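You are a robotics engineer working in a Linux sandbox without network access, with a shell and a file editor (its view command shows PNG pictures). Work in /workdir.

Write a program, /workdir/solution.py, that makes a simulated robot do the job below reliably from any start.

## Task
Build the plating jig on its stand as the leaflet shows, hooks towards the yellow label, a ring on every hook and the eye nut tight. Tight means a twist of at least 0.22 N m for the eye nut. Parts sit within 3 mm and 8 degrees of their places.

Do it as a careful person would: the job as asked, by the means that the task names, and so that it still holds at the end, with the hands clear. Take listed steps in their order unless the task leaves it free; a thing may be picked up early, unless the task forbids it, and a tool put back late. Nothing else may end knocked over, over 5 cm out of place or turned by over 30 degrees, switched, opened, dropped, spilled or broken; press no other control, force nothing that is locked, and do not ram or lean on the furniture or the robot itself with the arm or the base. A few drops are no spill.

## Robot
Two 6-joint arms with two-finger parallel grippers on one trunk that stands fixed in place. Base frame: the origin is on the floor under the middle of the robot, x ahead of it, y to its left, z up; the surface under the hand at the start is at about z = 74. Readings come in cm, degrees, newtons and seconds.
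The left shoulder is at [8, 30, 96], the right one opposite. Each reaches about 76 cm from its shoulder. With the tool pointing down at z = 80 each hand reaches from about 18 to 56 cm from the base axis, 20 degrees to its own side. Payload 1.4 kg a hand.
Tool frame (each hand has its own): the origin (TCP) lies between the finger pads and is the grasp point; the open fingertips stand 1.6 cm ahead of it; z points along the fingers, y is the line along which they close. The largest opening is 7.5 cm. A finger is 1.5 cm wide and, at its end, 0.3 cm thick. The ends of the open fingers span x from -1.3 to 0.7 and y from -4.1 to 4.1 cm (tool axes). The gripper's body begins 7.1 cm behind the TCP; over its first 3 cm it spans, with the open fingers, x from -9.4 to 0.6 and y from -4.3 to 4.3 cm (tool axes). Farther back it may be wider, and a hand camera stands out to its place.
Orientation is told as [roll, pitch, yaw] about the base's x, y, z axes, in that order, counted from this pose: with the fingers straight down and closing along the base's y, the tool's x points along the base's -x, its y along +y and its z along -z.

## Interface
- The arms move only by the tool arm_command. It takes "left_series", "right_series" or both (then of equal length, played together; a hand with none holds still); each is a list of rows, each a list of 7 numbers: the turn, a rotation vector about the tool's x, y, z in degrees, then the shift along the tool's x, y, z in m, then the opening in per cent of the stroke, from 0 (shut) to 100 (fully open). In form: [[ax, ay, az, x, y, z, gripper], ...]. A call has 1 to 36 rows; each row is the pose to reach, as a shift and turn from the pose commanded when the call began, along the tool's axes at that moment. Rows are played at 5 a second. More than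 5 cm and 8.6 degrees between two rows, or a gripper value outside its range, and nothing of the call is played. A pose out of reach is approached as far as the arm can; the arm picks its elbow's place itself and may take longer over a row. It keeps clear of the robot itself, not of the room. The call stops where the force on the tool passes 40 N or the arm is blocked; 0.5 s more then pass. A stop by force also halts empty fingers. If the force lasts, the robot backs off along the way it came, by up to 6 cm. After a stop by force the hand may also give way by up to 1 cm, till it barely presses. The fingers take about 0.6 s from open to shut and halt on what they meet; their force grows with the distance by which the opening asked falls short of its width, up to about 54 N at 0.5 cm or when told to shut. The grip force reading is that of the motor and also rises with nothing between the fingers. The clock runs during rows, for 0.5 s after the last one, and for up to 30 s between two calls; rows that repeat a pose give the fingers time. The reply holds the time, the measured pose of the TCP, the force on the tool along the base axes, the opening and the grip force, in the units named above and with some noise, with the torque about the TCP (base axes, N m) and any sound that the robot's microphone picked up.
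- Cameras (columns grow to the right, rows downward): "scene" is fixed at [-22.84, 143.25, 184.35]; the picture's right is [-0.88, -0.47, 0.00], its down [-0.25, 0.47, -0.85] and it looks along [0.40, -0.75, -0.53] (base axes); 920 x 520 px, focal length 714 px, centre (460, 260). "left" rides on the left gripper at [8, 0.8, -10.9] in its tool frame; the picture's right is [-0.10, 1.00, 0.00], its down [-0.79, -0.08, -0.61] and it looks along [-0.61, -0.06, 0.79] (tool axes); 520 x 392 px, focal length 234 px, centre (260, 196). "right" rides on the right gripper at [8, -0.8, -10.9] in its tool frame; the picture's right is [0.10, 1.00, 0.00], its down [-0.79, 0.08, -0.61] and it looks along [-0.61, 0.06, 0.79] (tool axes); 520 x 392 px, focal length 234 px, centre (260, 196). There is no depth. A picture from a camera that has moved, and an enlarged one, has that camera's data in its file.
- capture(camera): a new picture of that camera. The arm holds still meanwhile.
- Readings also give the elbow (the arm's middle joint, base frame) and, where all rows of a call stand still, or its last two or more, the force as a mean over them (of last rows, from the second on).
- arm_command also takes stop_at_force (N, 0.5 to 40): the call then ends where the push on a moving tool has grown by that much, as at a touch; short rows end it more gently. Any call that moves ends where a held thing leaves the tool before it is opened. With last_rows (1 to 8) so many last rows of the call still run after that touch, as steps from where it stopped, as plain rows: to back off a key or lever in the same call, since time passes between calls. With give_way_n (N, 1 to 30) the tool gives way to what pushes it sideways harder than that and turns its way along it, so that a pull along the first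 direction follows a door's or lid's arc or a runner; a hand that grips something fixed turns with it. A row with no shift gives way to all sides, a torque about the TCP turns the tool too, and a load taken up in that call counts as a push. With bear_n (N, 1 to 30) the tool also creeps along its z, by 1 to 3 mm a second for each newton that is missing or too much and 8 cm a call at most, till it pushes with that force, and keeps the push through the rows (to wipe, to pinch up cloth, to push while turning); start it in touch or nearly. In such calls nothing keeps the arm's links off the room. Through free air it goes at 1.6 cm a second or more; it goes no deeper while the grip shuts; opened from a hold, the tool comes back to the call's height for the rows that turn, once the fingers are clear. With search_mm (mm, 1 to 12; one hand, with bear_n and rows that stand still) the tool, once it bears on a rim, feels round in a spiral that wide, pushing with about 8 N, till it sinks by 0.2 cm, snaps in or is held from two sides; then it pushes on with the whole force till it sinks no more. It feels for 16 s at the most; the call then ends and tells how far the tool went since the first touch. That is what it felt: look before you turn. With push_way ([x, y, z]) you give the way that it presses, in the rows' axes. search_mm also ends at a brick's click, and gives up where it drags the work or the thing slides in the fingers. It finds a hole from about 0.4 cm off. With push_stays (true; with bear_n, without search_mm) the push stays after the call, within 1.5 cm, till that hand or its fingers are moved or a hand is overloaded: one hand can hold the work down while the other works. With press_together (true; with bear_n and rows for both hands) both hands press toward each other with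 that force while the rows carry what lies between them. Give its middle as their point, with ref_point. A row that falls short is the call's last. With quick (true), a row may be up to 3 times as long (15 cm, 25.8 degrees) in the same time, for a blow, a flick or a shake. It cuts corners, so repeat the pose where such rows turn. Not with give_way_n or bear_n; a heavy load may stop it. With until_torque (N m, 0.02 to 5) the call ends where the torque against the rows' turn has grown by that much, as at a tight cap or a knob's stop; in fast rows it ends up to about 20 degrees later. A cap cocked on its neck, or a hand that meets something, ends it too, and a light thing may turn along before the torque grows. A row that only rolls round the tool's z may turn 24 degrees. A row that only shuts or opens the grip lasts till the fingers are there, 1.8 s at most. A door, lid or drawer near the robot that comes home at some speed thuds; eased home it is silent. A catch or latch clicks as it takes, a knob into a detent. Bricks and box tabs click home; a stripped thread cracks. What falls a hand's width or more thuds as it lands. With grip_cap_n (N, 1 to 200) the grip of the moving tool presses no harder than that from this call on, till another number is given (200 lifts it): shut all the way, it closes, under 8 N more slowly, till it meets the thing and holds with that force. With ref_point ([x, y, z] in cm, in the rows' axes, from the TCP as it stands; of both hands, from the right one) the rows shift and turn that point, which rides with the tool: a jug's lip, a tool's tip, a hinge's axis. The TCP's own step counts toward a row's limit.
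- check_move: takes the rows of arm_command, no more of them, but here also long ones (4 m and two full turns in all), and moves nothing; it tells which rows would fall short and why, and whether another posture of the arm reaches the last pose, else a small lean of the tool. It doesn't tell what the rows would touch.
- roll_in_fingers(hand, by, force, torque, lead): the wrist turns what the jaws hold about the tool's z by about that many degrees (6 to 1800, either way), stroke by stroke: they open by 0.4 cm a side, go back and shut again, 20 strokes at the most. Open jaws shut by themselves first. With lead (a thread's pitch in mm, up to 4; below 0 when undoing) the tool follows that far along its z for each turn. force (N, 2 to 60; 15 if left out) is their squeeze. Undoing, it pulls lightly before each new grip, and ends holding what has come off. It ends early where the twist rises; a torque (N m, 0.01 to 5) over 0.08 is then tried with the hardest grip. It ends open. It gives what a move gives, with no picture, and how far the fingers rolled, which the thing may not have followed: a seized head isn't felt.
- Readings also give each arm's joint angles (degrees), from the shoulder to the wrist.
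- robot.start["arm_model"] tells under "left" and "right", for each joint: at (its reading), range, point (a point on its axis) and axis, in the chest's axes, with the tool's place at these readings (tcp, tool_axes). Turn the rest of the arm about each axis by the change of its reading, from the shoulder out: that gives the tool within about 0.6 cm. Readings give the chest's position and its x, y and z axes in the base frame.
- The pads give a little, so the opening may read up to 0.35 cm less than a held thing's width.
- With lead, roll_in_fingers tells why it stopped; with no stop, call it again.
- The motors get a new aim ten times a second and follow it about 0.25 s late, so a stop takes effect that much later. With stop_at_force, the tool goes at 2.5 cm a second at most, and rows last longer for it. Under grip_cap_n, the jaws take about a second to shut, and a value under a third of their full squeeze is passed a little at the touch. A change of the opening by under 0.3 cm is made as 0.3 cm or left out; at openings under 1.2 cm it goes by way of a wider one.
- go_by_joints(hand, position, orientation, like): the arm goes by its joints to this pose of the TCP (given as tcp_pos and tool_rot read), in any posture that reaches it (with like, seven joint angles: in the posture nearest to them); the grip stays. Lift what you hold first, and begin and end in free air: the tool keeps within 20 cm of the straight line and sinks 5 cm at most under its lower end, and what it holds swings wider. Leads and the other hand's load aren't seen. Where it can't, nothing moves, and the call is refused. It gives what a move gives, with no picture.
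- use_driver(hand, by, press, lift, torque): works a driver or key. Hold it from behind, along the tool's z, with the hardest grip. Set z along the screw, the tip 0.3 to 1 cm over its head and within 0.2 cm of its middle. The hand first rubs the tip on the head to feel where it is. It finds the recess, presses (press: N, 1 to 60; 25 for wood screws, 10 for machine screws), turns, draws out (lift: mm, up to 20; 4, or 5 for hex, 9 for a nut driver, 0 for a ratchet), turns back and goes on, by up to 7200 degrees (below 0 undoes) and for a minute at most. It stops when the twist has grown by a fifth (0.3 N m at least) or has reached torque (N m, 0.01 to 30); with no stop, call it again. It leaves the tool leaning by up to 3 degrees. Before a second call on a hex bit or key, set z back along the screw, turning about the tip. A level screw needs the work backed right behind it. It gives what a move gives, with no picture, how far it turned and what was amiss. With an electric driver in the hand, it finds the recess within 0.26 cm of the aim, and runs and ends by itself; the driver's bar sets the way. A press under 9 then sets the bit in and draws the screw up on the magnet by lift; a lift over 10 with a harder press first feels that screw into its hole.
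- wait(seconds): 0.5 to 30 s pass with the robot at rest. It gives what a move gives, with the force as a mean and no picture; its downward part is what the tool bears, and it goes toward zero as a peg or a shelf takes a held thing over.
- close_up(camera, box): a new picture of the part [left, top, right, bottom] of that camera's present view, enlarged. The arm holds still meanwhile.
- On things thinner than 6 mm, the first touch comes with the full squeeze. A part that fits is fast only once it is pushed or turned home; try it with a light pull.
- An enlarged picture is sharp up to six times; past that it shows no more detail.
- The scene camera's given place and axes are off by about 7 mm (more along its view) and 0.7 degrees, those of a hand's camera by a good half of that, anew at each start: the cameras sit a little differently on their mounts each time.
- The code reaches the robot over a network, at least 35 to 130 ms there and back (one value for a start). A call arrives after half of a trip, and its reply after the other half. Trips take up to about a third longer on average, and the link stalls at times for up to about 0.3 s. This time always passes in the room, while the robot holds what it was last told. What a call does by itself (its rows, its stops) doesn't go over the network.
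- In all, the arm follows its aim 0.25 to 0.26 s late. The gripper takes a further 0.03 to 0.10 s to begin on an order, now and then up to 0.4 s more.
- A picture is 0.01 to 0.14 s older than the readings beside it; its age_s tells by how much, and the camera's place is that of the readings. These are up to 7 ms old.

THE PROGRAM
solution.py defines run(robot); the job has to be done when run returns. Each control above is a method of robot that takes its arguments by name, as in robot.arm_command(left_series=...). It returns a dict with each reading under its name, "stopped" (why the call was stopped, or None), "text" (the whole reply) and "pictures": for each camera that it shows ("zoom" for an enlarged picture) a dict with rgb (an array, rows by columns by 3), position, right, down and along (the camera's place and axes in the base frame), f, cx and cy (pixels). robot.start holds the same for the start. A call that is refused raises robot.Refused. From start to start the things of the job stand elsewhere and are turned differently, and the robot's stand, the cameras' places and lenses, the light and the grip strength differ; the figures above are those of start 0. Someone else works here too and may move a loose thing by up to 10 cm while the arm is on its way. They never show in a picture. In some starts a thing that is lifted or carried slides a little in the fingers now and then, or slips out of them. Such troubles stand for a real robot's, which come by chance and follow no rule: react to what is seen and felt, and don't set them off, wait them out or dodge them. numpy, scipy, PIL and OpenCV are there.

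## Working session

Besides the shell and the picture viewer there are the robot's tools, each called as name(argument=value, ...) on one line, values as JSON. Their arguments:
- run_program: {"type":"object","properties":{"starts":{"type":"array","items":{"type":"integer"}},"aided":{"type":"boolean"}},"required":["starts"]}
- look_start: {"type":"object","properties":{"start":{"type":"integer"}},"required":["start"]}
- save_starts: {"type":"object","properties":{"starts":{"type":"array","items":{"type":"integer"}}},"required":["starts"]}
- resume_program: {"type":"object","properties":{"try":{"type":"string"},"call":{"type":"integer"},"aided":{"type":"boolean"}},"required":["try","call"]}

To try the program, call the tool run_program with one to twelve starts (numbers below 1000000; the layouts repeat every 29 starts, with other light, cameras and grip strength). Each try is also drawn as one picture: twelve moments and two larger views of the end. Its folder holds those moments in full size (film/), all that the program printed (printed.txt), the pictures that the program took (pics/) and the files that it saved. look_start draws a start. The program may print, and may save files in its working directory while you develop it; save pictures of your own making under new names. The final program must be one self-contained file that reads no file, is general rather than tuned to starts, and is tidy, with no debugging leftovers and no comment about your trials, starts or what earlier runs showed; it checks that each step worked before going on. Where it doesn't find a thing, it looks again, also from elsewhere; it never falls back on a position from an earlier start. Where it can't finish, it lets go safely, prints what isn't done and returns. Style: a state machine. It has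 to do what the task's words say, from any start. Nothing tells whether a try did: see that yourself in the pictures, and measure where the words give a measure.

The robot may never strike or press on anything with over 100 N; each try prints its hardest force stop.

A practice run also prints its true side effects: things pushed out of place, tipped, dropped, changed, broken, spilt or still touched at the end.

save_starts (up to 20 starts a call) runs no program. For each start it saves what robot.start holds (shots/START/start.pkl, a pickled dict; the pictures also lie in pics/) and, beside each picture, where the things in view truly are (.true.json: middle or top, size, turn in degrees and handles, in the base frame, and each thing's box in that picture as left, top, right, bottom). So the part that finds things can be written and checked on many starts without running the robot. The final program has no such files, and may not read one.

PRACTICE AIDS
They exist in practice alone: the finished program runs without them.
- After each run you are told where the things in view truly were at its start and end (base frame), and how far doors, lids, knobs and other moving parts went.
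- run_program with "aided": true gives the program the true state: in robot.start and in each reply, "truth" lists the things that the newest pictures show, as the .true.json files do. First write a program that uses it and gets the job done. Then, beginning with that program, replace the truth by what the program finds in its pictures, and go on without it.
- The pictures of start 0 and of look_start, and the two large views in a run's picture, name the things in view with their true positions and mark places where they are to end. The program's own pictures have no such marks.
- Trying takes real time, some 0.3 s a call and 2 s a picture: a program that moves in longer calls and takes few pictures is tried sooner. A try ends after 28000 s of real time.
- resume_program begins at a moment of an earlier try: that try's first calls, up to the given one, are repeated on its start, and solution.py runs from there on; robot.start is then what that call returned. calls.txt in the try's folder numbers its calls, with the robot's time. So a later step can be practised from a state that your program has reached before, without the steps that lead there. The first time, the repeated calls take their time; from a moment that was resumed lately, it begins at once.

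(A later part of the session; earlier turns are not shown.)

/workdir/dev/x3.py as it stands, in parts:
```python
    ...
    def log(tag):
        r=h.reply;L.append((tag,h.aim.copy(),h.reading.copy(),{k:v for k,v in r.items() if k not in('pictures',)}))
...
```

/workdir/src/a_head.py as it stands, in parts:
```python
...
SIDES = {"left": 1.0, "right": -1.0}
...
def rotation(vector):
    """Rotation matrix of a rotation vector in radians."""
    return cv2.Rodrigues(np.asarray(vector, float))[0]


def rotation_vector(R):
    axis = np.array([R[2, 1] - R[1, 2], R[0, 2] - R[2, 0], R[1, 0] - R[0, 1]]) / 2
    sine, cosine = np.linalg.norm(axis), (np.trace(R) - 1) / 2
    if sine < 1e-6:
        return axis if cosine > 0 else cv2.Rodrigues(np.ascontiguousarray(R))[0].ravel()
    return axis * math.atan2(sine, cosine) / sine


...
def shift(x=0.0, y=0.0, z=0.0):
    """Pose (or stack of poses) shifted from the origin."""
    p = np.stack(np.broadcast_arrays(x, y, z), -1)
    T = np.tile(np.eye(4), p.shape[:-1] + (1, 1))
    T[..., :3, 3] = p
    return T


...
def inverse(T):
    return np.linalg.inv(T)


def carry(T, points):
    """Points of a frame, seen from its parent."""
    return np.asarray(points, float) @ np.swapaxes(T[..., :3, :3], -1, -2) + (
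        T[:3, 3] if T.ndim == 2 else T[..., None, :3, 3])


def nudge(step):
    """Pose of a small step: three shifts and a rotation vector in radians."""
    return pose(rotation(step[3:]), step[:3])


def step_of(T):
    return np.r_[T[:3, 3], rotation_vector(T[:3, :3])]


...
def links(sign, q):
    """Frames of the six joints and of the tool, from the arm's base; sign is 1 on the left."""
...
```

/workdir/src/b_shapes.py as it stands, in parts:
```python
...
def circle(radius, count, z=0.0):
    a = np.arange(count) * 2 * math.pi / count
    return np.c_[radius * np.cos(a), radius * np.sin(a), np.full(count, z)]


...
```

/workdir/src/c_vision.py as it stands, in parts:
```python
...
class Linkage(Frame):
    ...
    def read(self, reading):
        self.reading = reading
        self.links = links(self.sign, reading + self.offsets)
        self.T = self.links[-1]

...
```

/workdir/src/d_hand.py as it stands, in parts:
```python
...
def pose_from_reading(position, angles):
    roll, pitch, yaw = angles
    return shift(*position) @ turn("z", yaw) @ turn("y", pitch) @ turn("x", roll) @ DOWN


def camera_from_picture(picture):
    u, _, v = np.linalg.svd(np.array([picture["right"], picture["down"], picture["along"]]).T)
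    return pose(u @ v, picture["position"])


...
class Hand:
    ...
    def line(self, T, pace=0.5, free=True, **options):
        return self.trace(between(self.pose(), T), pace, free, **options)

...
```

run_program(starts=[24])

```text
start 24: the program ran to its end; ended at 204 s after 125 calls; force stops 0; side effects: none; picture: runs/014_start24/film.png
truly, at the start (base frame, cm): spacer tube middle [34.6, 42.5, 77.0], turned -4.0 degrees; hook bar middle [43.9, 37.5, 74.8], turned -86.0 degrees; large ring middle [46.4, -13.7, 77.4], turned -90.0 degrees; large ring middle [50.2, -13.7, 77.4], turned -90.0 degrees; large ring middle [54.4, -13.7, 77.4], turned -90.0 degrees; large ring middle [59.0, -13.7, 77.4], turned -90.0 degrees; spacer tube middle [36.0, 26.8, 77.0], turned 144.0 degrees; hook bar middle [51.9, 35.1, 74.8], turned -89.0 degrees; triangle ring middle [46.2, -21.5, 77.1], turned -90.0 degrees; triangle ring middle [50.4, -21.5, 77.1], turned -90.0 degrees; triangle ring middle [54.6, -21.5, 77.1], turned -90.0 degrees; triangle ring middle [58.8, -21.5, 77.1], turned -90.0 degrees; spacer tube middle [44.2, 8.8, 77.0], turned -109.0 degrees; hook bar middle [77.5, 39.1, 74.8], turned -97.0 degrees; small ring middle [46.0, -29.3, 76.7], turned -90.0 degrees; small ring middle [50.2, -29.3, 76.7], turned -90.0 degrees
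truly, at the end (base frame, cm): spacer tube middle [34.6, 42.5, 77.0], turned -4.0 degrees; hook bar middle [43.9, 37.5, 74.8], turned -86.0 degrees; large ring middle [46.4, -13.7, 77.4], turned -90.0 degrees; large ring middle [50.2, -13.7, 77.4], turned -90.0 degrees; large ring middle [54.4, -13.7, 77.4], turned -90.0 degrees; large ring middle [59.0, -13.7, 77.4], turned -90.0 degrees; spacer tube middle [36.0, 26.8, 77.0], turned 144.0 degrees; hook bar middle [51.9, 35.1, 74.8], turned -89.0 degrees; triangle ring middle [46.2, -21.5, 77.1], turned -90.0 degrees; triangle ring middle [50.4, -21.5, 77.1], turned -90.0 degrees; triangle ring middle [54.6, -21.5, 77.1], turned -90.0 degrees; triangle ring middle [58.8, -21.5, 77.1], turned -90.0 degrees; spacer tube middle [44.2, 8.8, 77.0], turned -109.0 degrees; hook bar middle [77.5, 39.1, 74.8], turned -97.0 degrees; small ring middle [46.0, -29.3, 76.7], turned -90.0 degrees; small ring middle [50.2, -29.3, 76.7], turned -90.0 degrees
0 degrees)
right joints allow a turn about the tool's z of: [70.0, -110.0]
chest position: [0.0, -0.01, 96.0]
chest axes: [[1.0, 0.0, 0.0], [0.0, 1.0, 0.0], [0.0, 0.0, 1.0]]
time: 197.0
left_tcp_pos: [39.71, 30.27, 88.21]
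left_tool_rot: [0.6, -0.3, -0.7]
left_ft_force: [1.0, -1.2, 1.0]
left_mean force: [-0.21, 0.14, 0.32]
left_wrist_torque: [0.02, 0.0, -0.03]
left_grip_width: 7.51
left_grasp_force: 0.1
left_joint angles: [0.0, 26.7, 0.0, 93.9, 59.1, 90.6, -0.8]
left_elbow: [19.91, 30.0, 119.61]
right_tcp_pos: [24.14, -7.72, 76.24]
right_tool_rot: [0.3, -0.7, 0.2]
right_ft_force: [-0.2, 0.2, 1.6]
right_mean force: [0.37, 0.18, 1.5]
right_wrist_torque: [0.0, 0.05, 0.02]
right_grip_width: 0.0
right_grasp_force: 41.0
right_joint angles: [44.8, 28.7, 0.0, 123.5, 27.2, 90.3, 44.7]
right_elbow: [16.42, -19.7, 119.19]
right hand out of reach, approached as far as the arm can: row 4 (row 4: the arm would meet the robot's body; short by 0.0 cm and 0.0 degrees)
right joints allow a turn about the tool's z of: [70.0, -110.0]
chest position: [0.0, -0.01, 96.0]
chest axes: [[1.0, 0.0, 0.0], [0.0, 1.0, 0.0], [0.0, 0.0, 1.0]]
time: 200.7
left_tcp_pos: [39.71, 30.26, 88.21]
left_tool_rot: [0.6, -0.3, -0.7]
left_ft_force: [-0.7, 0.0, 0.7]
left_wrist_torque: [-0.02, -0.01, -0.01]
left_grip_width: 7.51
left_grasp_force: 0.1
left_joint angles: [0.0, 26.7, 0.0, 93.9, 59.1, 90.6, -0.8]
left_elbow: [19.91, 30.0, 119.61]
right_tcp_pos: [27.4, -10.8, 89.96]
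right_tool_rot: [2.4, -3.5, -1.7]
right_ft_force: [-0.9, -1.4, -0.2]
right_wrist_torque: [0.06, -0.03, -0.02]
right_grip_width: 0.0
right_grasp_force: 41.0
right_joint angles: [36.6, 9.4, 0.0, 112.5, 53.8, 90.3, 38.2]
right_elbow: [11.08, -26.19, 121.98]
chest position: [0.0, -0.02, 96.0]
chest axes: [[1.0, 0.0, 0.0], [0.0, 1.0, 0.0001], [0.0, -0.0001, 1.0]]
time: 202.7
left_tcp_pos: [39.71, 30.27, 88.21]
left_tool_rot: [0.6, -0.3, -0.7]
left_ft_force: [-0.8, 0.0, -0.3]
left_wrist_torque: [0.01, -0.01, 0.02]
left_grip_width: 7.51
left_grasp_force: 0.1
left_joint angles: [0.0, 26.7, 0.0, 93.9, 59.1, 90.6, -0.8]
left_elbow: [19.91, 30.0, 119.61]
right_tcp_pos: [25.81, -12.13, 90.22]
right_tool_rot: [-0.6, 0.3, -0.7]
right_ft_force: [-1.1, -0.5, -0.9]
right_wrist_torque: [0.01, -0.02, -0.05]
right_grip_width: 0.0
right_grasp_force: 40.7
right_joint angles: [36.5, 9.4, 0.0, 112.4, 58.8, 90.3, 37.2]
right_elbow: [11.08, -26.19, 121.98]
chest position: [0.0, -0.01, 96.0]
chest axes: [[1.0, 0.0, 0.0], [0.0, 1.0, 0.0], [0.0, 0.0, 1.0]]
```

```bash
cd /workdir; cat > /tmp/k.py <<'E'
import pickle,numpy as np
for f in 'a_head b_shapes c_vision d_hand'.split(): exec(open(f'src/{f}.py').read())
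np.set_printoptions(precision=2,suppress=True,linewidth=200)
L=pickle.load(open('runs/014_start24/l.pkl','rb'))
for tag,aim,rd,r in L:
    j=np.delete(np.array(r['right_joint angles']),2)
    if tag=='rand': print(tag,aim-j,j-rd) if 0 else None
    else: print(tag,r['right_tcp_pos'],r['right_tool_rot'],j,'lag',aim-j,'j-rd',j-rd,r['stopped'])
R=[(aim,rd,np.delete(np.array(r['right_joint angles']),2)) for tag,aim,rd,r in L if tag=='rand']
A,D,J=map(np.array,zip(*R));print((J-D).mean(0),(J-D).std(0))
E
python /tmp/k.py
```

```text
at [55.06, -32.19, 102.51] [0.8, -54.3, -1.0] [-3.4 11.  96.9 17.8 87.3 -1.4] lag [-0.31 -1.61  0.97 -1.21 -0.74  0.86] j-rd [-0.07  0.04 -0.01 -0.07 -0.   -0.04] None
wait [55.12, -32.21, 102.56] [0.8, -54.5, -1.0] [-3.4 11.  96.9 17.6 87.3 -1.4] lag [-0.31 -1.61  0.97 -1.01 -0.74  0.86] j-rd [-0.04  0.04 -0.03 -0.05  0.02 -0.03] None
wait [55.11, -32.22, 102.56] [0.8, -54.5, -1.1] [-3.4 11.  97.  17.6 87.3 -1.4] lag [-0.31 -1.61  0.87 -1.01 -0.74  0.86] j-rd [-0.05  0.06  0.04 -0.04 -0.07 -0.09] None
wait [55.1, -32.22, 102.55] [0.9, -54.5, -1.1] [-3.4 11.  97.  17.6 87.3 -1.4] lag [-0.31 -1.61  0.87 -1.01 -0.74  0.86] j-rd [-0.01  0.08 -0.   -0.02  0.07 -0.07] None
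wait [55.09, -32.23, 102.55] [0.9, -54.5, -1.1] [-3.4 10.9 97.  17.6 87.2 -1.4] lag [-0.31 -1.51  0.87 -1.01 -0.64  0.86] j-rd [ 0.01 -0.   -0.02 -0.01 -0.02 -0.06] None
wait [55.09, -32.24, 102.54] [0.9, -54.5, -1.1] [-3.4 10.9 97.  17.6 87.2 -1.3] lag [-0.31 -1.51  0.87 -1.01 -0.64  0.76] j-rd [ 0.02 -0.01 -0.04  0.01 -0.01  0.05] None
wait [55.08, -32.24, 102.54] [0.9, -54.5, -1.1] [-3.4 10.9 97.  17.6 87.2 -1.3] lag [-0.31 -1.51  0.87 -1.01 -0.64  0.76] j-rd [ 0.03  0.01 -0.07  0.01 -0.01  0.05] None
wait [55.07, -32.25, 102.54] [0.9, -54.5, -1.1] [-3.4 10.9 97.1 17.6 87.2 -1.3] lag [-0.31 -1.51  0.77 -1.01 -0.64  0.76] j-rd [0.04 0.03 0.01 0.02 0.01 0.06] None
wait [55.06, -32.23, 102.53] [0.9, -54.5, -1.1] [-3.4 10.9 97.1 17.6 87.2 -1.3] lag [-0.31 -1.51  0.77 -1.01 -0.64  0.76] j-rd [ 0.01  0.06 -0.04  0.04 -0.02  0.04] None
pic [55.06, -32.23, 102.53] [0.9, -54.5, -1.1] [-3.4 10.9 97.1 17.6 87.2 -1.3] lag [-0.31 -1.51  0.77 -1.01 -0.64  0.76] j-rd [-0.02  0.04  0.28 -0.28 -0.2   0.06] None
pic [55.06, -32.23, 102.53] [0.9, -54.5, -1.1] [-3.4 10.9 97.1 17.6 87.2 -1.3] lag [-0.31 -1.51  0.77 -1.01 -0.64  0.76] j-rd [-0.01  0.04  0.28 -0.28 -0.2   0.05] None
pic [55.06, -32.23, 102.53] [0.9, -54.5, -1.1] [-3.4 10.9 97.1 17.6 87.2 -1.3] lag [-0.31 -1.51  0.77 -1.01 -0.64  0.76] j-rd [-0.01  0.04  0.28 -0.28 -0.2   0.05] None
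hold [55.06, -32.24, 102.52] [0.9, -54.5, -1.2] [-3.5 10.9 97.1 17.6 87.2 -1.3] lag [-0.21 -1.51  0.77 -1.01 -0.64  0.76] j-rd [-0.1   0.06 -0.07  0.07 -0.11 -0.02] None
hold [55.05, -32.24, 102.52] [0.9, -54.5, -1.2] [-3.5 10.9 97.1 17.6 87.2 -1.3] lag [-0.21 -1.51  0.77 -1.01 -0.64  0.76] j-rd [-0.1   0.08 -0.09  0.08 -0.11 -0.02] None
hold [55.05, -32.25, 102.52] [0.9, -54.5, -1.2] [-3.5 10.9 97.1 17.6 87.2 -1.3] lag [-0.21 -1.51  0.77 -1.01 -0.64  0.76] j-rd [-0.09  0.08 -0.09  0.07 -0.1  -0.01] None
hold [55.04, -32.25, 102.52] [0.9, -54.5, -1.2] [-3.5 10.8 97.1 17.6 87.2 -1.3] lag [-0.21 -1.41  0.77 -1.01 -0.64  0.76] j-rd [-0.08 -0.   -0.12  0.08 -0.1  -0.01] None
hold [55.04, -32.26, 102.52] [0.9, -54.5, -1.2] [-3.5 10.8 97.2 17.6 87.2 -1.3] lag [-0.21 -1.41  0.67 -1.01 -0.64  0.76] j-rd [-0.07 -0.   -0.02  0.08 -0.08 -0.  ] None
hold [55.03, -32.26, 102.52] [0.9, -54.5, -1.2] [-3.5 10.8 97.2 17.6 87.2 -1.3] lag [-0.21 -1.41  0.67 -1.01 -0.64  0.76] j-rd [-0.07  0.02 -0.04  0.08 -0.08 -0.  ] None
far [54.99, -24.73, 100.84] [-1.0, -56.1, 11.7] [  5.   10.7 102.2  11.   85.5  -3.8] lag [ 0.44  0.77  1.14 -1.17 -0.72 -0.93] j-rd [ 0.07 -0.06  0.   -0.07  0.12 -0.02] None
far [47.77, 0.22, 92.32] [0.2, -70.3, 10.3] [ 44.8  23.1 118.  -27.7 122.1  13. ] lag [ 0.36  1.2  -1.45 -1.1   1.22  0.87] j-rd [ 0.   -0.01  0.09 -0.11  0.07 -0.01] None
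far [42.23, -22.2, 86.06] [-0.1, -15.1, -0.7] [ 12.2  22.2 105.   38.2  93.4  12.5] lag [-0.36  0.93 -0.79  0.63 -0.81 -1.14] j-rd [-0.04  0.03 -0.02  0.1  -0.04 -0.01] None
far [49.87, 5.05, 102.09] [50.2, -0.5, -59.7] [35.4 22.8 87.4 19.8 94.2 92.9] lag [ 0.51  1.16 -1.07 -1.28  0.95  0.99] j-rd [-0.01  0.02 -0.    0.05 -0.05  0.  ] None
above [24.13, -7.77, 80.03] [0.3, -0.6, 0.3] [ 44.8  22.6 121.4  35.4  90.2  44.5] lag [ 0.25  0.95  0.74 -0.88  0.66  0.78] j-rd [ 0.03  0.03  0.03 -0.02 -0.01  0.04] None
press [24.1, -7.73, 76.22] [0.2, -0.6, 0.2] [ 44.9  28.7 123.4  27.3  90.3  44.7] lag [ 0.15 -5.15 -1.26  7.22  0.56  0.58] j-rd [ 0.01 -0.02 -0.03  0.01  0.02  0.02] None
zero [24.14, -7.71, 76.21] [0.3, -0.7, 0.2] [ 44.9  28.7 123.4  27.2  90.3  44.7] lag [ 0.15 -5.15 -1.26  7.32  0.56  0.58] j-rd [ 0.04  0.   -0.07  0.08  0.02  0.04] None
up [23.41, -8.44, 77.81] [-1.1, 0.8, 0.2] [ 44.8  25.9 123.3  32.1  90.3  44.6] lag [ 0.25 -2.35 -1.16  2.42  0.56  0.68] j-rd [-0.02 -0.04  0.04 -0.05  0.08 -0.02] None
down [23.95, -7.89, 77.16] [0.0, -0.4, 0.2] [ 44.8  26.9 123.4  29.4  90.3  44.6] lag [ 0.25 -3.35 -1.26  5.12  0.56  0.68] j-rd [-0.07 -0.09  0.11 -0.03  0.02 -0.07] None
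bear [24.14, -7.72, 76.24] [0.3, -0.7, 0.2] [ 44.8  28.7 123.5  27.2  90.3  44.7] lag [ 0.25 -5.15 -1.36  7.32  0.56  0.58] j-rd [-0.05  0.07  0.02  0.02  0.02  0.06] None
zero [24.18, -7.66, 76.16] [0.4, -0.8, 0.2] [ 44.9  28.8 123.5  26.9  90.3  44.7] lag [ 0.15 -5.25 -1.36  7.62  0.56  0.58] j-rd [0.03 0.02 0.02 0.01 0.02 0.03] None
up [23.38, -8.48, 77.69] [-1.2, 0.8, 0.2] [ 44.8  26.1 123.4  31.9  90.3  44.6] lag [ 0.25 -2.55 -1.26  2.62  0.56  0.68] j-rd [-0.05 -0.    0.03 -0.04  0.01 -0.04] None
gbj [27.4, -10.8, 89.96] [2.4, -3.5, -1.7] [ 36.6   9.4 112.5  53.8  90.3  38.2] lag [  8.45  14.15   9.64 -19.28   0.56   7.08] j-rd [-0.04 -0.05  0.06 -0.08  0.01 -0.06] None
zero [26.34, -11.73, 90.07] [0.4, -1.0, -0.8] [ 36.5   9.4 112.5  57.1  90.3  37.2] lag [  8.55  14.15   9.64 -22.58   0.56   8.08] j-rd [-0.03 -0.03 -0.02  0.08  0.01 -0.12] None
gbj [25.81, -12.13, 90.22] [-0.6, 0.3, -0.7] [ 36.5   9.4 112.4  58.8  90.3  37.2] lag [  8.55  14.15   9.74 -24.28   0.56   8.08] j-rd [-0.03 -0.05  0.04  0.01  0.   -0.03] None
zero [25.73, -12.2, 90.26] [-0.7, 0.5, -0.7] [ 36.5   9.4 112.3  59.1  90.3  37.2] lag [  8.55  14.15   9.84 -24.58   0.56   8.08] j-rd [ 0.01 -0.   -0.06  0.04  0.04  0.01] None
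[-0.01 -0.01  0.02 -0.01 -0.01 -0.01] [0.04 0.04 0.06 0.07 0.06 0.05]
```

```bash
cd /workdir && cat > /tmp/k.py <<'E'
import pickle,numpy as np
for f in 'a_head b_shapes c_vision d_hand'.split(): exec(open(f'src/{f}.py').read())
np.set_printoptions(precision=3,suppress=True,linewidth=200)
L=pickle.load(open('runs/014_start24/l.pkl','rb'))
for tag,aim,rd,r in L:
    if tag=='press': print(r)
L=pickle.load(open('runs/008_start3/log.pkl','rb'))
print({k:v for k,v in L[8]['pic'].items() if k!='rgb'})
for e in L:
    if e['tag']!='hand': print(e['tag'],step_of(inverse(e['T'])@camera_from_picture(e['pic']))*[1,1,1,57.3,57.3,57.3])
L=pickle.load(open('runs/009_start3/log.pkl','rb'))
for e in L[:40]:
    if 'pic' in e: print(e['tag'],e['pic']['f'],e['pic']['cx'],step_of(inverse(e['T'])@camera_from_picture(e['pic']))*[1,1,1,57.3,57.3,57.3])
E
python /tmp/k.py
```

```text
{'stopped': None, 'text': "time: 191.2\nleft_tcp_pos: [39.71, 30.27, 88.21]\nleft_tool_rot: [0.6, -0.3, -0.7]\nleft_ft_force: [0.2, -0.7, -0.1]\nleft_wrist_torque: [0.02, -0.02, 0.0]\nleft_grip_width: 7.51\nleft_grasp_force: 0.1\nleft_joint angles: [0.0, 26.7, 0.0, 93.9, 59.1, 90.6, -0.8]\nleft_elbow: [19.91, 30.0, 119.61]\nright_tcp_pos: [24.1, -7.73, 76.22]\nright_tool_rot: [0.2, -0.6, 0.2]\nright_ft_force: [0.0, -1.2, 2.1]\nright_wrist_torque: [0.02, 0.08, 0.02]\nright_grip_width: 0.0\nright_grasp_force: 40.9\nright_joint angles: [44.9, 28.7, 0.0, 123.4, 27.3, 90.3, 44.7]\nright_elbow: [16.39, -19.6, 119.1]\nright hand out of reach, approached as far as the arm can: row 9 (row 9: the arm would meet the robot's body; short by 0.8 cm and 0.0 degrees)\nright joints allow a turn about the tool's z of: [70.0, -110.0]\nchest position: [0.0, -0.01, 96.0]\nchest axes: [[1.0, 0.0, 0.0], [0.0, 1.0, 0.0], [0.0, 0.0, 1.0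]]", 'time': 191.2, 'left_tcp_pos': [39.71, 30.27, 88.21], 'left_tool_rot': [0.6, -0.3, -0.7], 'left_ft_force': [0.2, -0.7, -0.1], 'left_wrist_torque': [0.02, -0.02, 0.0], 'left_grip_width': 7.51, 'left_grasp_force': 0.1, 'left_joint angles': [0.0, 26.7, 0.0, 93.9, 59.1, 90.6, -0.8], 'left_elbow': [19.91, 30.0, 119.61], 'right_tcp_pos': [24.1, -7.73, 76.22], 'right_tool_rot': [0.2, -0.6, 0.2], 'right_ft_force': [0.0, -1.2, 2.1], 'right_wrist_torque': [0.02, 0.08, 0.02], 'right_grip_width': 0.0, 'right_grasp_force': 40.9, 'right_joint angles': [44.9, 28.7, 0.0, 123.4, 27.3, 90.3, 44.7], 'right_elbow': [16.39, -19.6, 119.1], 'right hand out of reach, approached as far as the arm can': "row 9 (row 9: the arm would meet the robot's body; short by 0.8 cm and 0.0 degrees)", "right joints allow a turn about the tool's z of": [70.0, -110.0], 'chest position': [0.0, -0.01, 96.0], 'chest axes': [[1.0, 0.0, 0.0], [0.0, 1.0, 0.0], [0.0, 0.0, 1.0]]}
{'position': array([ 12.13,  14.04, 198.52]), 'right': array([-0.017, -1.   ,  0.   ]), 'down': array([-0.969,  0.016, -0.248]), 'along': array([ 0.248, -0.004, -0.969]), 'f': 1794.4, 'cx': 977.5, 'cy': 273.8, 'age_s': 0.026}Traceback (most recent call last):
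  File "/tmp/k.py", line 10, in <module>
    if e['tag']!='hand': print(e['tag'],step_of(inverse(e['T'])@camera_from_picture(e['pic']))*[1,1,1,57.3,57.3,57.3])
                                                        ~^^^^^
KeyError: 'T'
```

```bash
cd /workdir && cat > /tmp/k.py <<'E'
import pickle,numpy as np
for f in 'a_head b_shapes c_vision d_hand'.split(): exec(open(f'src/{f}.py').read())
np.set_printoptions(precision=3,suppress=True,linewidth=200)
for f in('runs/008_start3/log.pkl','runs/009_start3/log.pkl'):
  L=pickle.load(open(f,'rb'))
  n=0
  for e in L:
    if e['tag']!='hand' and n<22:
      n+=1
      if n==1: print(e.keys(), {k:v for k,v in e['pic'].items() if k!='rgb'})
      r=e['r'];s=e['side'];T=pose_from_reading(r[s+'_tcp_pos'],r[s+'_tool_rot'])
      print(e['tag'],s,e['pic']['f'],e['pic']['cx'],step_of(inverse(T)@camera_from_picture(e['pic']))*[1,1,1,57.3,57.3,57.3],e['pic']['age_s'])
E
python /tmp/k.py; cat start0/pics/000_left.json; ls runs/014_start24/pics; cat runs/014_start24/pics/*zoom*.json | head -50
```

```text
dict_keys(['tag', 'side', 'pic', 'cmd', 'r', 'truth']) {'position': array([31.67, 31.14, 99.34]), 'right': array([0.111, 0.994, 0.015]), 'down': array([ 0.781, -0.096,  0.617]), 'along': array([ 0.615, -0.056, -0.787]), 'f': 233.7, 'cx': 260.0, 'cy': 196.0, 'age_s': 0.017}
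s left 233.7 260.0 [  7.974   0.791 -10.98  -28.447 -31.307  91.758] 0.017
s right 233.7 260.0 [  8.066  -0.683 -11.011 -30.613 -27.756  81.167] 0.046
{"position": [31.68, 31.2, 99.91], "right": [0.1069, 0.9941, 0.0129], "down": [0.7838, -0.0923, 0.6142], "along": [0.6118, -0.0556, -0.789], "f": 233.7, "cx": 260.0, "cy": 196.0, "age_s": 0.036}000_left.json
000_left.png
000_right.json
000_right.png
000_scene.json
000_scene.png
013_zoom.json
013_zoom.png
014_zoom.json
014_zoom.png
015_zoom.json
015_zoom.png
{"position": [41.34, -32.97, 102.46], "right": [-0.0477, 0.9964, -0.0705], "down": [-0.0417, 0.0685, 0.9967], "along": [0.998, 0.0505, 0.0383], "f": 1215.0, "cx": 312.0, "cy": 240.2, "age_s": 0.044}{"position": [41.34, -32.97, 102.46], "right": [-0.0476, 0.9964, -0.0704], "down": [-0.0417, 0.0685, 0.9967], "along": [0.998, 0.0504, 0.0383], "f": 1215.0, "cx": 312.0, "cy": 240.2, "age_s": 0.037}{"position": [41.34, -32.97, 102.46], "right": [-0.0476, 0.9964, -0.0704], "down": [-0.0417, 0.0685, 0.9967], "along": [0.998, 0.0504, 0.0383], "f": 1215.0, "cx": 312.0, "cy": 240.2, "age_s": 0.02}Traceback (most recent call last):
  File "/tmp/k.py", line 8, in <module>
    if e['tag']!='hand' and n<22:
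       ~^^^^^^^
KeyError: 'tag'
```

```bash
cd /workdir && sed -i "s/if e\['tag'\]!='hand' and n<22/if 'tag' in e and 'r' in e and 'pic' in e and e['tag']!='hand' and n<36/" /tmp/k.py && python /tmp/k.py
```

```text
dict_keys(['tag', 'side', 'pic', 'cmd', 'r', 'truth']) {'position': array([31.67, 31.14, 99.34]), 'right': array([0.111, 0.994, 0.015]), 'down': array([ 0.781, -0.096,  0.617]), 'along': array([ 0.615, -0.056, -0.787]), 'f': 233.7, 'cx': 260.0, 'cy': 196.0, 'age_s': 0.017}
s left 233.7 260.0 [  7.974   0.791 -10.98  -28.447 -31.307  91.758] 0.017
s right 233.7 260.0 [  8.066  -0.683 -11.011 -30.613 -27.756  81.167] 0.046
survey left 233.7 260.0 [  7.987   0.763 -10.923 -28.513 -31.339  91.798] 0.023
survey left 233.7 260.0 [  7.996   0.792 -10.945 -28.438 -31.404  91.779] 0.021
survey left 233.7 260.0 [  8.001   0.812 -10.941 -28.416 -31.373  91.833] 0.032
survey left 233.7 260.0 [  7.972   0.784 -10.947 -28.449 -31.395  91.793] 0.036
survey left 233.7 260.0 [  7.986   0.828 -10.971 -28.387 -31.361  91.816] 0.033
survey left 233.7 260.0 [  8.003   0.777 -10.935 -28.513 -31.441  91.746] 0.043
survey left 233.7 260.0 [  7.989   0.779 -10.958 -28.378 -31.299  91.802] 0.049
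survey left 233.7 260.0 [  8.02    0.813 -10.958 -28.443 -31.363  91.763] 0.042
survey left 233.7 260.0 [  7.975   0.754 -10.947 -28.436 -31.404  91.689] 0.031
survey left 233.7 260.0 [  8.043   0.812 -10.963 -28.396 -31.329  91.799] 0.039
survey left 233.7 260.0 [  7.991   0.78  -10.946 -28.48  -31.387  91.764] 0.042
survey left 233.7 260.0 [  7.979   0.739 -10.94  -28.46  -31.311  91.705] 0.039
survey left 233.7 260.0 [  7.998   0.825 -10.967 -28.42  -31.337  91.8  ] 0.037
survey left 233.7 260.0 [  7.975   0.756 -10.962 -28.42  -31.335  91.777] 0.026
survey left 233.7 260.0 [  7.984   0.805 -10.954 -28.426 -31.379  91.875] 0.019
survey left 233.7 260.0 [  7.986   0.799 -10.951 -28.392 -31.419  91.838] 0.025
survey right 233.7 260.0 [  7.917  -0.7   -10.951 -30.574 -27.739  81.088] 0.027
survey right 233.7 260.0 [  7.838  -0.857 -10.95  -30.517 -27.731  81.021] 0.03
survey right 233.7 260.0 [  7.898  -0.739 -11.039 -30.506 -27.811  81.148] 0.029
survey right 233.7 260.0 [  8.103  -0.655 -10.997 -30.563 -27.728  81.15 ] 0.03
survey right 233.7 260.0 [  7.883  -0.83  -10.986 -30.515 -27.765  81.082] 0.038
survey right 233.7 260.0 [  8.114  -0.685 -10.999 -30.572 -27.686  81.2  ] 0.025
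survey right 233.7 260.0 [  7.861  -0.752 -11.004 -30.5   -27.766  81.1  ] 0.025
survey right 233.7 260.0 [  7.88   -0.846 -10.977 -30.521 -27.79   81.096] 0.019
survey right 233.7 260.0 [  8.07   -0.72  -11.047 -30.554 -27.711  81.185] 0.027
survey right 233.7 260.0 [  7.86   -0.721 -11.013 -30.542 -27.72   81.05 ] 0.035
survey right 233.7 260.0 [  8.085  -0.667 -10.981 -30.761 -27.698  81.097] 0.031
survey right 233.7 260.0 [  8.117  -0.693 -10.986 -30.633 -27.645  81.096] 0.02
survey right 233.7 260.0 [  7.988  -0.607 -10.972 -30.484 -27.816  81.097] 0.023
survey right 233.7 260.0 [  7.851  -0.791 -10.976 -30.575 -27.761  81.057] 0.021
survey right 233.7 260.0 [  8.078  -0.612 -10.894 -30.577 -27.803  81.115] 0.02
survey right 233.7 260.0 [  8.107  -0.66  -10.939 -30.625 -27.665  81.153] 0.035
dict_keys(['tag', 'side', 'pic', 'cmd', 'r', 'truth']) {'position': array([31.67, 31.14, 99.34]), 'right': array([0.111, 0.994, 0.015]), 'down': array([ 0.781, -0.096,  0.617]), 'along': array([ 0.615, -0.057, -0.787]), 'f': 233.7, 'cx': 260.0, 'cy': 196.0, 'age_s': 0.04}
s left 233.7 260.0 [  7.974   0.791 -10.98  -28.445 -31.31   91.758] 0.04
s right 233.7 260.0 [  8.066  -0.683 -11.011 -30.613 -27.756  81.167] 0.036
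full left 233.7 260.0 [  7.963   0.758 -10.959 -28.393 -31.431  91.735] 0.034
zoom left 1189.5 188.7 [  7.961   0.749 -10.957 -28.39  -31.434  91.727] 0.048
full left 233.7 260.0 [  7.996   0.806 -10.992 -28.506 -31.33   91.76 ] 0.03
zoom left 778.8 236.7 [  7.987   0.803 -10.991 -28.509 -31.334  91.759] 0.044
full left 233.7 260.0 [  7.897   1.016 -10.874 -28.978 -31.382  92.268] 0.032
zoom left 1728.2 208.2 [  7.843   1.127 -10.828 -29.255 -31.353  92.522] 0.022
full left 233.7 260.0 [  7.966   0.808 -10.97  -28.44  -31.315  91.78 ] 0.025
zoom left 1168.3 235.0 [  7.966   0.808 -10.97  -28.449 -31.317  91.782] 0.048
full left 233.7 260.0 [  7.996   0.786 -10.926 -28.443 -31.364  91.821] 0.034
zoom left 1075.2 220.9 [  7.992   0.778 -10.923 -28.455 -31.374  91.818] 0.048
full left 233.7 260.0 [  7.994   0.807 -10.938 -28.482 -31.402  91.769] 0.023
zoom left 1065.0 219.0 [  7.994   0.807 -10.938 -28.484 -31.403  91.77 ] 0.036
full left 233.7 260.0 [  8.003   0.804 -10.947 -28.507 -31.368  91.776] 0.046
zoom left 1429.4 201.9 [  8.003   0.804 -10.947 -28.507 -31.373  91.776] 0.037
full right 233.7 260.0 [  8.009  -0.667 -11.025 -30.622 -27.774  81.055] 0.027
zoom right 856.0 309.5 [  8.009  -0.667 -11.025 -30.633 -27.781  81.057] 0.051
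full right 233.7 260.0 [  8.011  -0.693 -11.071 -30.649 -27.776  81.124] 0.03
zoom right 1146.2 304.2 [  8.004  -0.693 -11.065 -30.668 -27.797  81.117] 0.043
full right 233.7 260.0 [  8.026  -0.67  -11.021 -30.582 -27.775  81.121] 0.045
zoom right 861.7 309.8 [  8.026  -0.67  -11.021 -30.596 -27.784  81.119] 0.036
full right 233.7 260.0 [  7.871  -0.711 -10.939 -30.612 -27.707  81.069] 0.027
zoom right 508.4 278.5 [  7.871  -0.711 -10.939 -30.605 -27.709  81.065] 0.027
full right 233.7 260.0 [  7.981  -0.654 -11.011 -30.608 -27.74   81.096] 0.024
zoom right 456.8 283.5 [  7.987  -0.651 -11.018 -30.608 -27.74   81.096] 0.047
```

```bash
cd /workdir && cat > /tmp/k.py <<'E'
import pickle,numpy as np
from scipy.optimize import least_squares
for f in 'a_head b_shapes c_vision d_hand'.split(): exec(open(f'src/{f}.py').read())
np.set_printoptions(precision=3,suppress=True,linewidth=200)
for f in('runs/008_start3/log.pkl','runs/008_start32/log.pkl'):
  L=pickle.load(open(f,'rb'))
  for s in SIDES:
    D=[(pose_from_reading(e['r'][s+'_tcp_pos'],e['r'][s+'_tool_rot']),camera_from_picture(e['pic']),np.delete(e['r'][s+'_joint angles'],2)) for e in L if e.get('side')==s and 'pic' in e and 'r' in e]
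    M0=inverse(D[0][0])@D[0][1]
    def res(x):
        return np.concatenate([np.r_[(T@M0)[:3,3]+T[:3,:3]@x[:3]+x[3:6]-C[:3,3],57.3*rotation_vector(rotation(x[6:9])@T[:3,:3]@M0[:3,:3]@rotation(x[9:12])@C[:3,:3].T)] for T,C,j in D])
    r=least_squares(res,np.zeros(12));print(f,s,'mount',M0[:3,3]+r.x[:3],'world',r.x[3:6],'rotw',r.x[6:9]*57.3,'res',r.fun.reshape(-1,6).std(0))
    O=shift(6,30*SIDES[s],96)
    print('  tcp - fk(j)',np.mean([T[:3,3]-(O@links(SIDES[s],j)[-1])[:3,3] for T,C,j in D],0),'cam-fk',np.mean([C[:3,3]-carry(O@links(SIDES[s],j)[-1],M0[:3,3]+r.x[:3]) for T,C,j in D],0), step_of(M0@nudge(np.r_[0,0,0,r.x[9:]]))[3:]*57.3)
import glob
for S in (0,1,2,3,4,5,24,58):
    st=pickle.load(open(f'shots/{S}/start.pkl','rb'))
    for s in SIDES:
        T=pose_from_reading(st[s+'_tcp_pos'],st[s+'_tool_rot']);print(S,s,step_of(inverse(T)@camera_from_picture(st['pictures'][s]))*[1,1,1,57.3,57.3,57.3],st['chest position'])
E
python /tmp/k.py; grep -n "close_up\|capture" runs/014_start24/calls.txt | head -3
```

```text
runs/008_start3/log.pkl left mount [  8.005   0.782 -10.934] world [0.013 0.002 0.03 ] rotw [ 0.049 -0.019 -0.037] res [0.012 0.016 0.015 0.038 0.031 0.036]
  tcp - fk(j) [ 0.005 -0.     0.002] cam-fk [0.018 0.004 0.029] [-28.448 -31.365  91.724]
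runs/008_start3/log.pkl right mount [  8.008  -0.784 -10.931] world [-0.079  0.109  0.084] rotw [ 0.038 -0.044 -0.012] res [0.013 0.022 0.012 0.036 0.038 0.045]
  tcp - fk(j) [0.007 0.007 0.001] cam-fk [-0.066  0.115  0.085] [-30.548 -27.714  81.112]
runs/008_start32/log.pkl left mount [  8.009   0.781 -10.917] world [ 0.001 -0.012  0.04 ] rotw [-0.003 -0.05  -0.078] res [0.013 0.014 0.014 0.041 0.031 0.032]
  tcp - fk(j) [0.002 0.013 0.   ] cam-fk [ 0.005 -0.003  0.043] [-28.458 -31.361  91.734]
runs/008_start32/log.pkl right mount [  8.016  -0.794 -10.948] world [0.066 0.138 0.079] rotw [-0.045 -0.042 -0.03 ] res [0.011 0.015 0.017 0.028 0.028 0.028]
  tcp - fk(j) [-0.003 -0.002 -0.003] cam-fk [0.062 0.137 0.078] [-30.584 -27.718  81.122]
0 left [  7.989   0.78  -10.959 -28.493 -31.355  91.725] [-0.0, 0.01, 96.0]
0 right [  8.075  -0.668 -10.988 -30.6   -27.739  81.069] [-0.0, 0.01, 96.0]
1 left [  8.034   0.808 -10.96  -28.434 -31.424  91.752] [0.0, -0.02, 95.98]
1 right [  7.954  -0.963 -11.038 -30.566 -27.692  81.076] [0.0, -0.02, 95.98]
2 left [  8.013   0.756 -10.94  -28.438 -31.292  91.85 ] [0.02, 0.01, 96.01]
2 right [  7.899  -0.88  -11.033 -30.608 -27.715  81.105] [0.02, 0.01, 96.01]
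3 left [  7.974   0.781 -10.98  -28.425 -31.315  91.772] [0.02, -0.0, 95.99]
3 right [  8.076  -0.664 -11.021 -30.612 -27.722  81.146] [0.02, -0.0, 95.99]
4 left [  7.983   0.785 -10.954 -28.307 -31.405  91.778] [0.0, -0.01, 96.02]
4 right [  8.016  -0.671 -11.014 -30.446 -27.713  81.055] [0.0, -0.01, 96.02]
5 left [  8.023   0.791 -10.95  -28.525 -31.525  91.772] [0.02, 0.0, 96.0]
5 right [  8.027  -0.926 -11.04  -30.524 -27.846  81.132] [0.02, 0.0, 96.0]
24 left [  7.991   0.776 -10.954 -28.42  -31.435  91.878] [0.0, -0.01, 96.0]
24 right [  8.133  -0.826 -11.058 -30.636 -27.787  81.199] [0.0, -0.01, 96.0]
58 left [  8.      0.773 -10.949 -28.504 -31.336  91.816] [0.0, -0.0, 95.99]
58 right [  8.138  -0.799 -10.989 -30.57  -27.794  81.196] [0.0, -0.0, 95.99]
11:11 15.0 s close_up
12:12 15.1 s close_up
13:13 15.3 s close_up
```

```bash
cd /workdir && cat > /tmp/k.py <<'E'
import pickle,numpy as np
import matplotlib; matplotlib.use('Agg'); import matplotlib.pyplot as plt
np.set_printoptions(precision=2,suppress=True,linewidth=200)
L=pickle.load(open('runs/014_start24/l.pkl','rb'))
fig,ax=plt.subplots(4,6,figsize=(20,11));g=-1
for i,(tag,aim,rd,r) in enumerate(L):
    if tag=='far': g+=1
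    if tag=='rand':
        q=(rd+np.delete(np.array(r['right_joint angles']),2))/2;p=(L[i-1][2]+np.delete(np.array(L[i-1][3]['right_joint angles']),2))/2
        for k in range(6): ax[g,k].plot(aim[k]-p[k],aim[k]-q[k],'k.');ax[g,k].grid(True);ax[g,k].set_xlim(-6,6);ax[g,k].set_ylim(-2,2)
plt.tight_layout();plt.savefig('v/j.png',dpi=70)
E
python /tmp/k.py
```

```text
Traceback (most recent call last):
  File "/tmp/k.py", line 2, in <module>
    import matplotlib; matplotlib.use('Agg'); import matplotlib.pyplot as plt
    ^^^^^^^^^^^^^^^^^
ModuleNotFoundError: No module named 'matplotlib'
```

View /workdir/v/j.png

```text
The path /workdir/v/j.png does not exist. Please provide a valid path.
```

```bash
cd /workdir && cat > /tmp/k.py <<'E'
import pickle,numpy as np,cv2
np.set_printoptions(precision=2,suppress=True,linewidth=200)
L=pickle.load(open('runs/014_start24/l.pkl','rb'))
im=np.full((4*200,6*240,3),255,np.uint8);g=-1
for a in range(4):
  for k in range(6):
    for v in(-1.5,-1,-.5,0,.5,1,1.5): cv2.line(im,(k*240,int(a*200+100-v*50)),(k*240+232,int(a*200+100-v*50)),(0,0,0) if v==0 else (200,200,200))
    cv2.line(im,(k*240+120-40,a*200+200),(k*240+120+40,a*200),(255,200,200))
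for i,(tag,aim,rd,r) in enumerate(L):
    if tag=='far': g+=1
    if tag=='rand':
        q=(rd+np.delete(np.array(r['right_joint angles']),2))/2;p=(L[i-1][2]+np.delete(np.array(L[i-1][3]['right_joint angles']),2))/2
        for k in range(6): cv2.circle(im,(int(k*240+120+np.clip(aim[k]-p[k],-5.5,5.5)*20),int(g*200+100-(aim[k]-q[k])*50)),2,(0,0,255),-1)
cv2.imwrite('v/j.png',im)
E
python /tmp/k.py
```

```text
(no output)
```

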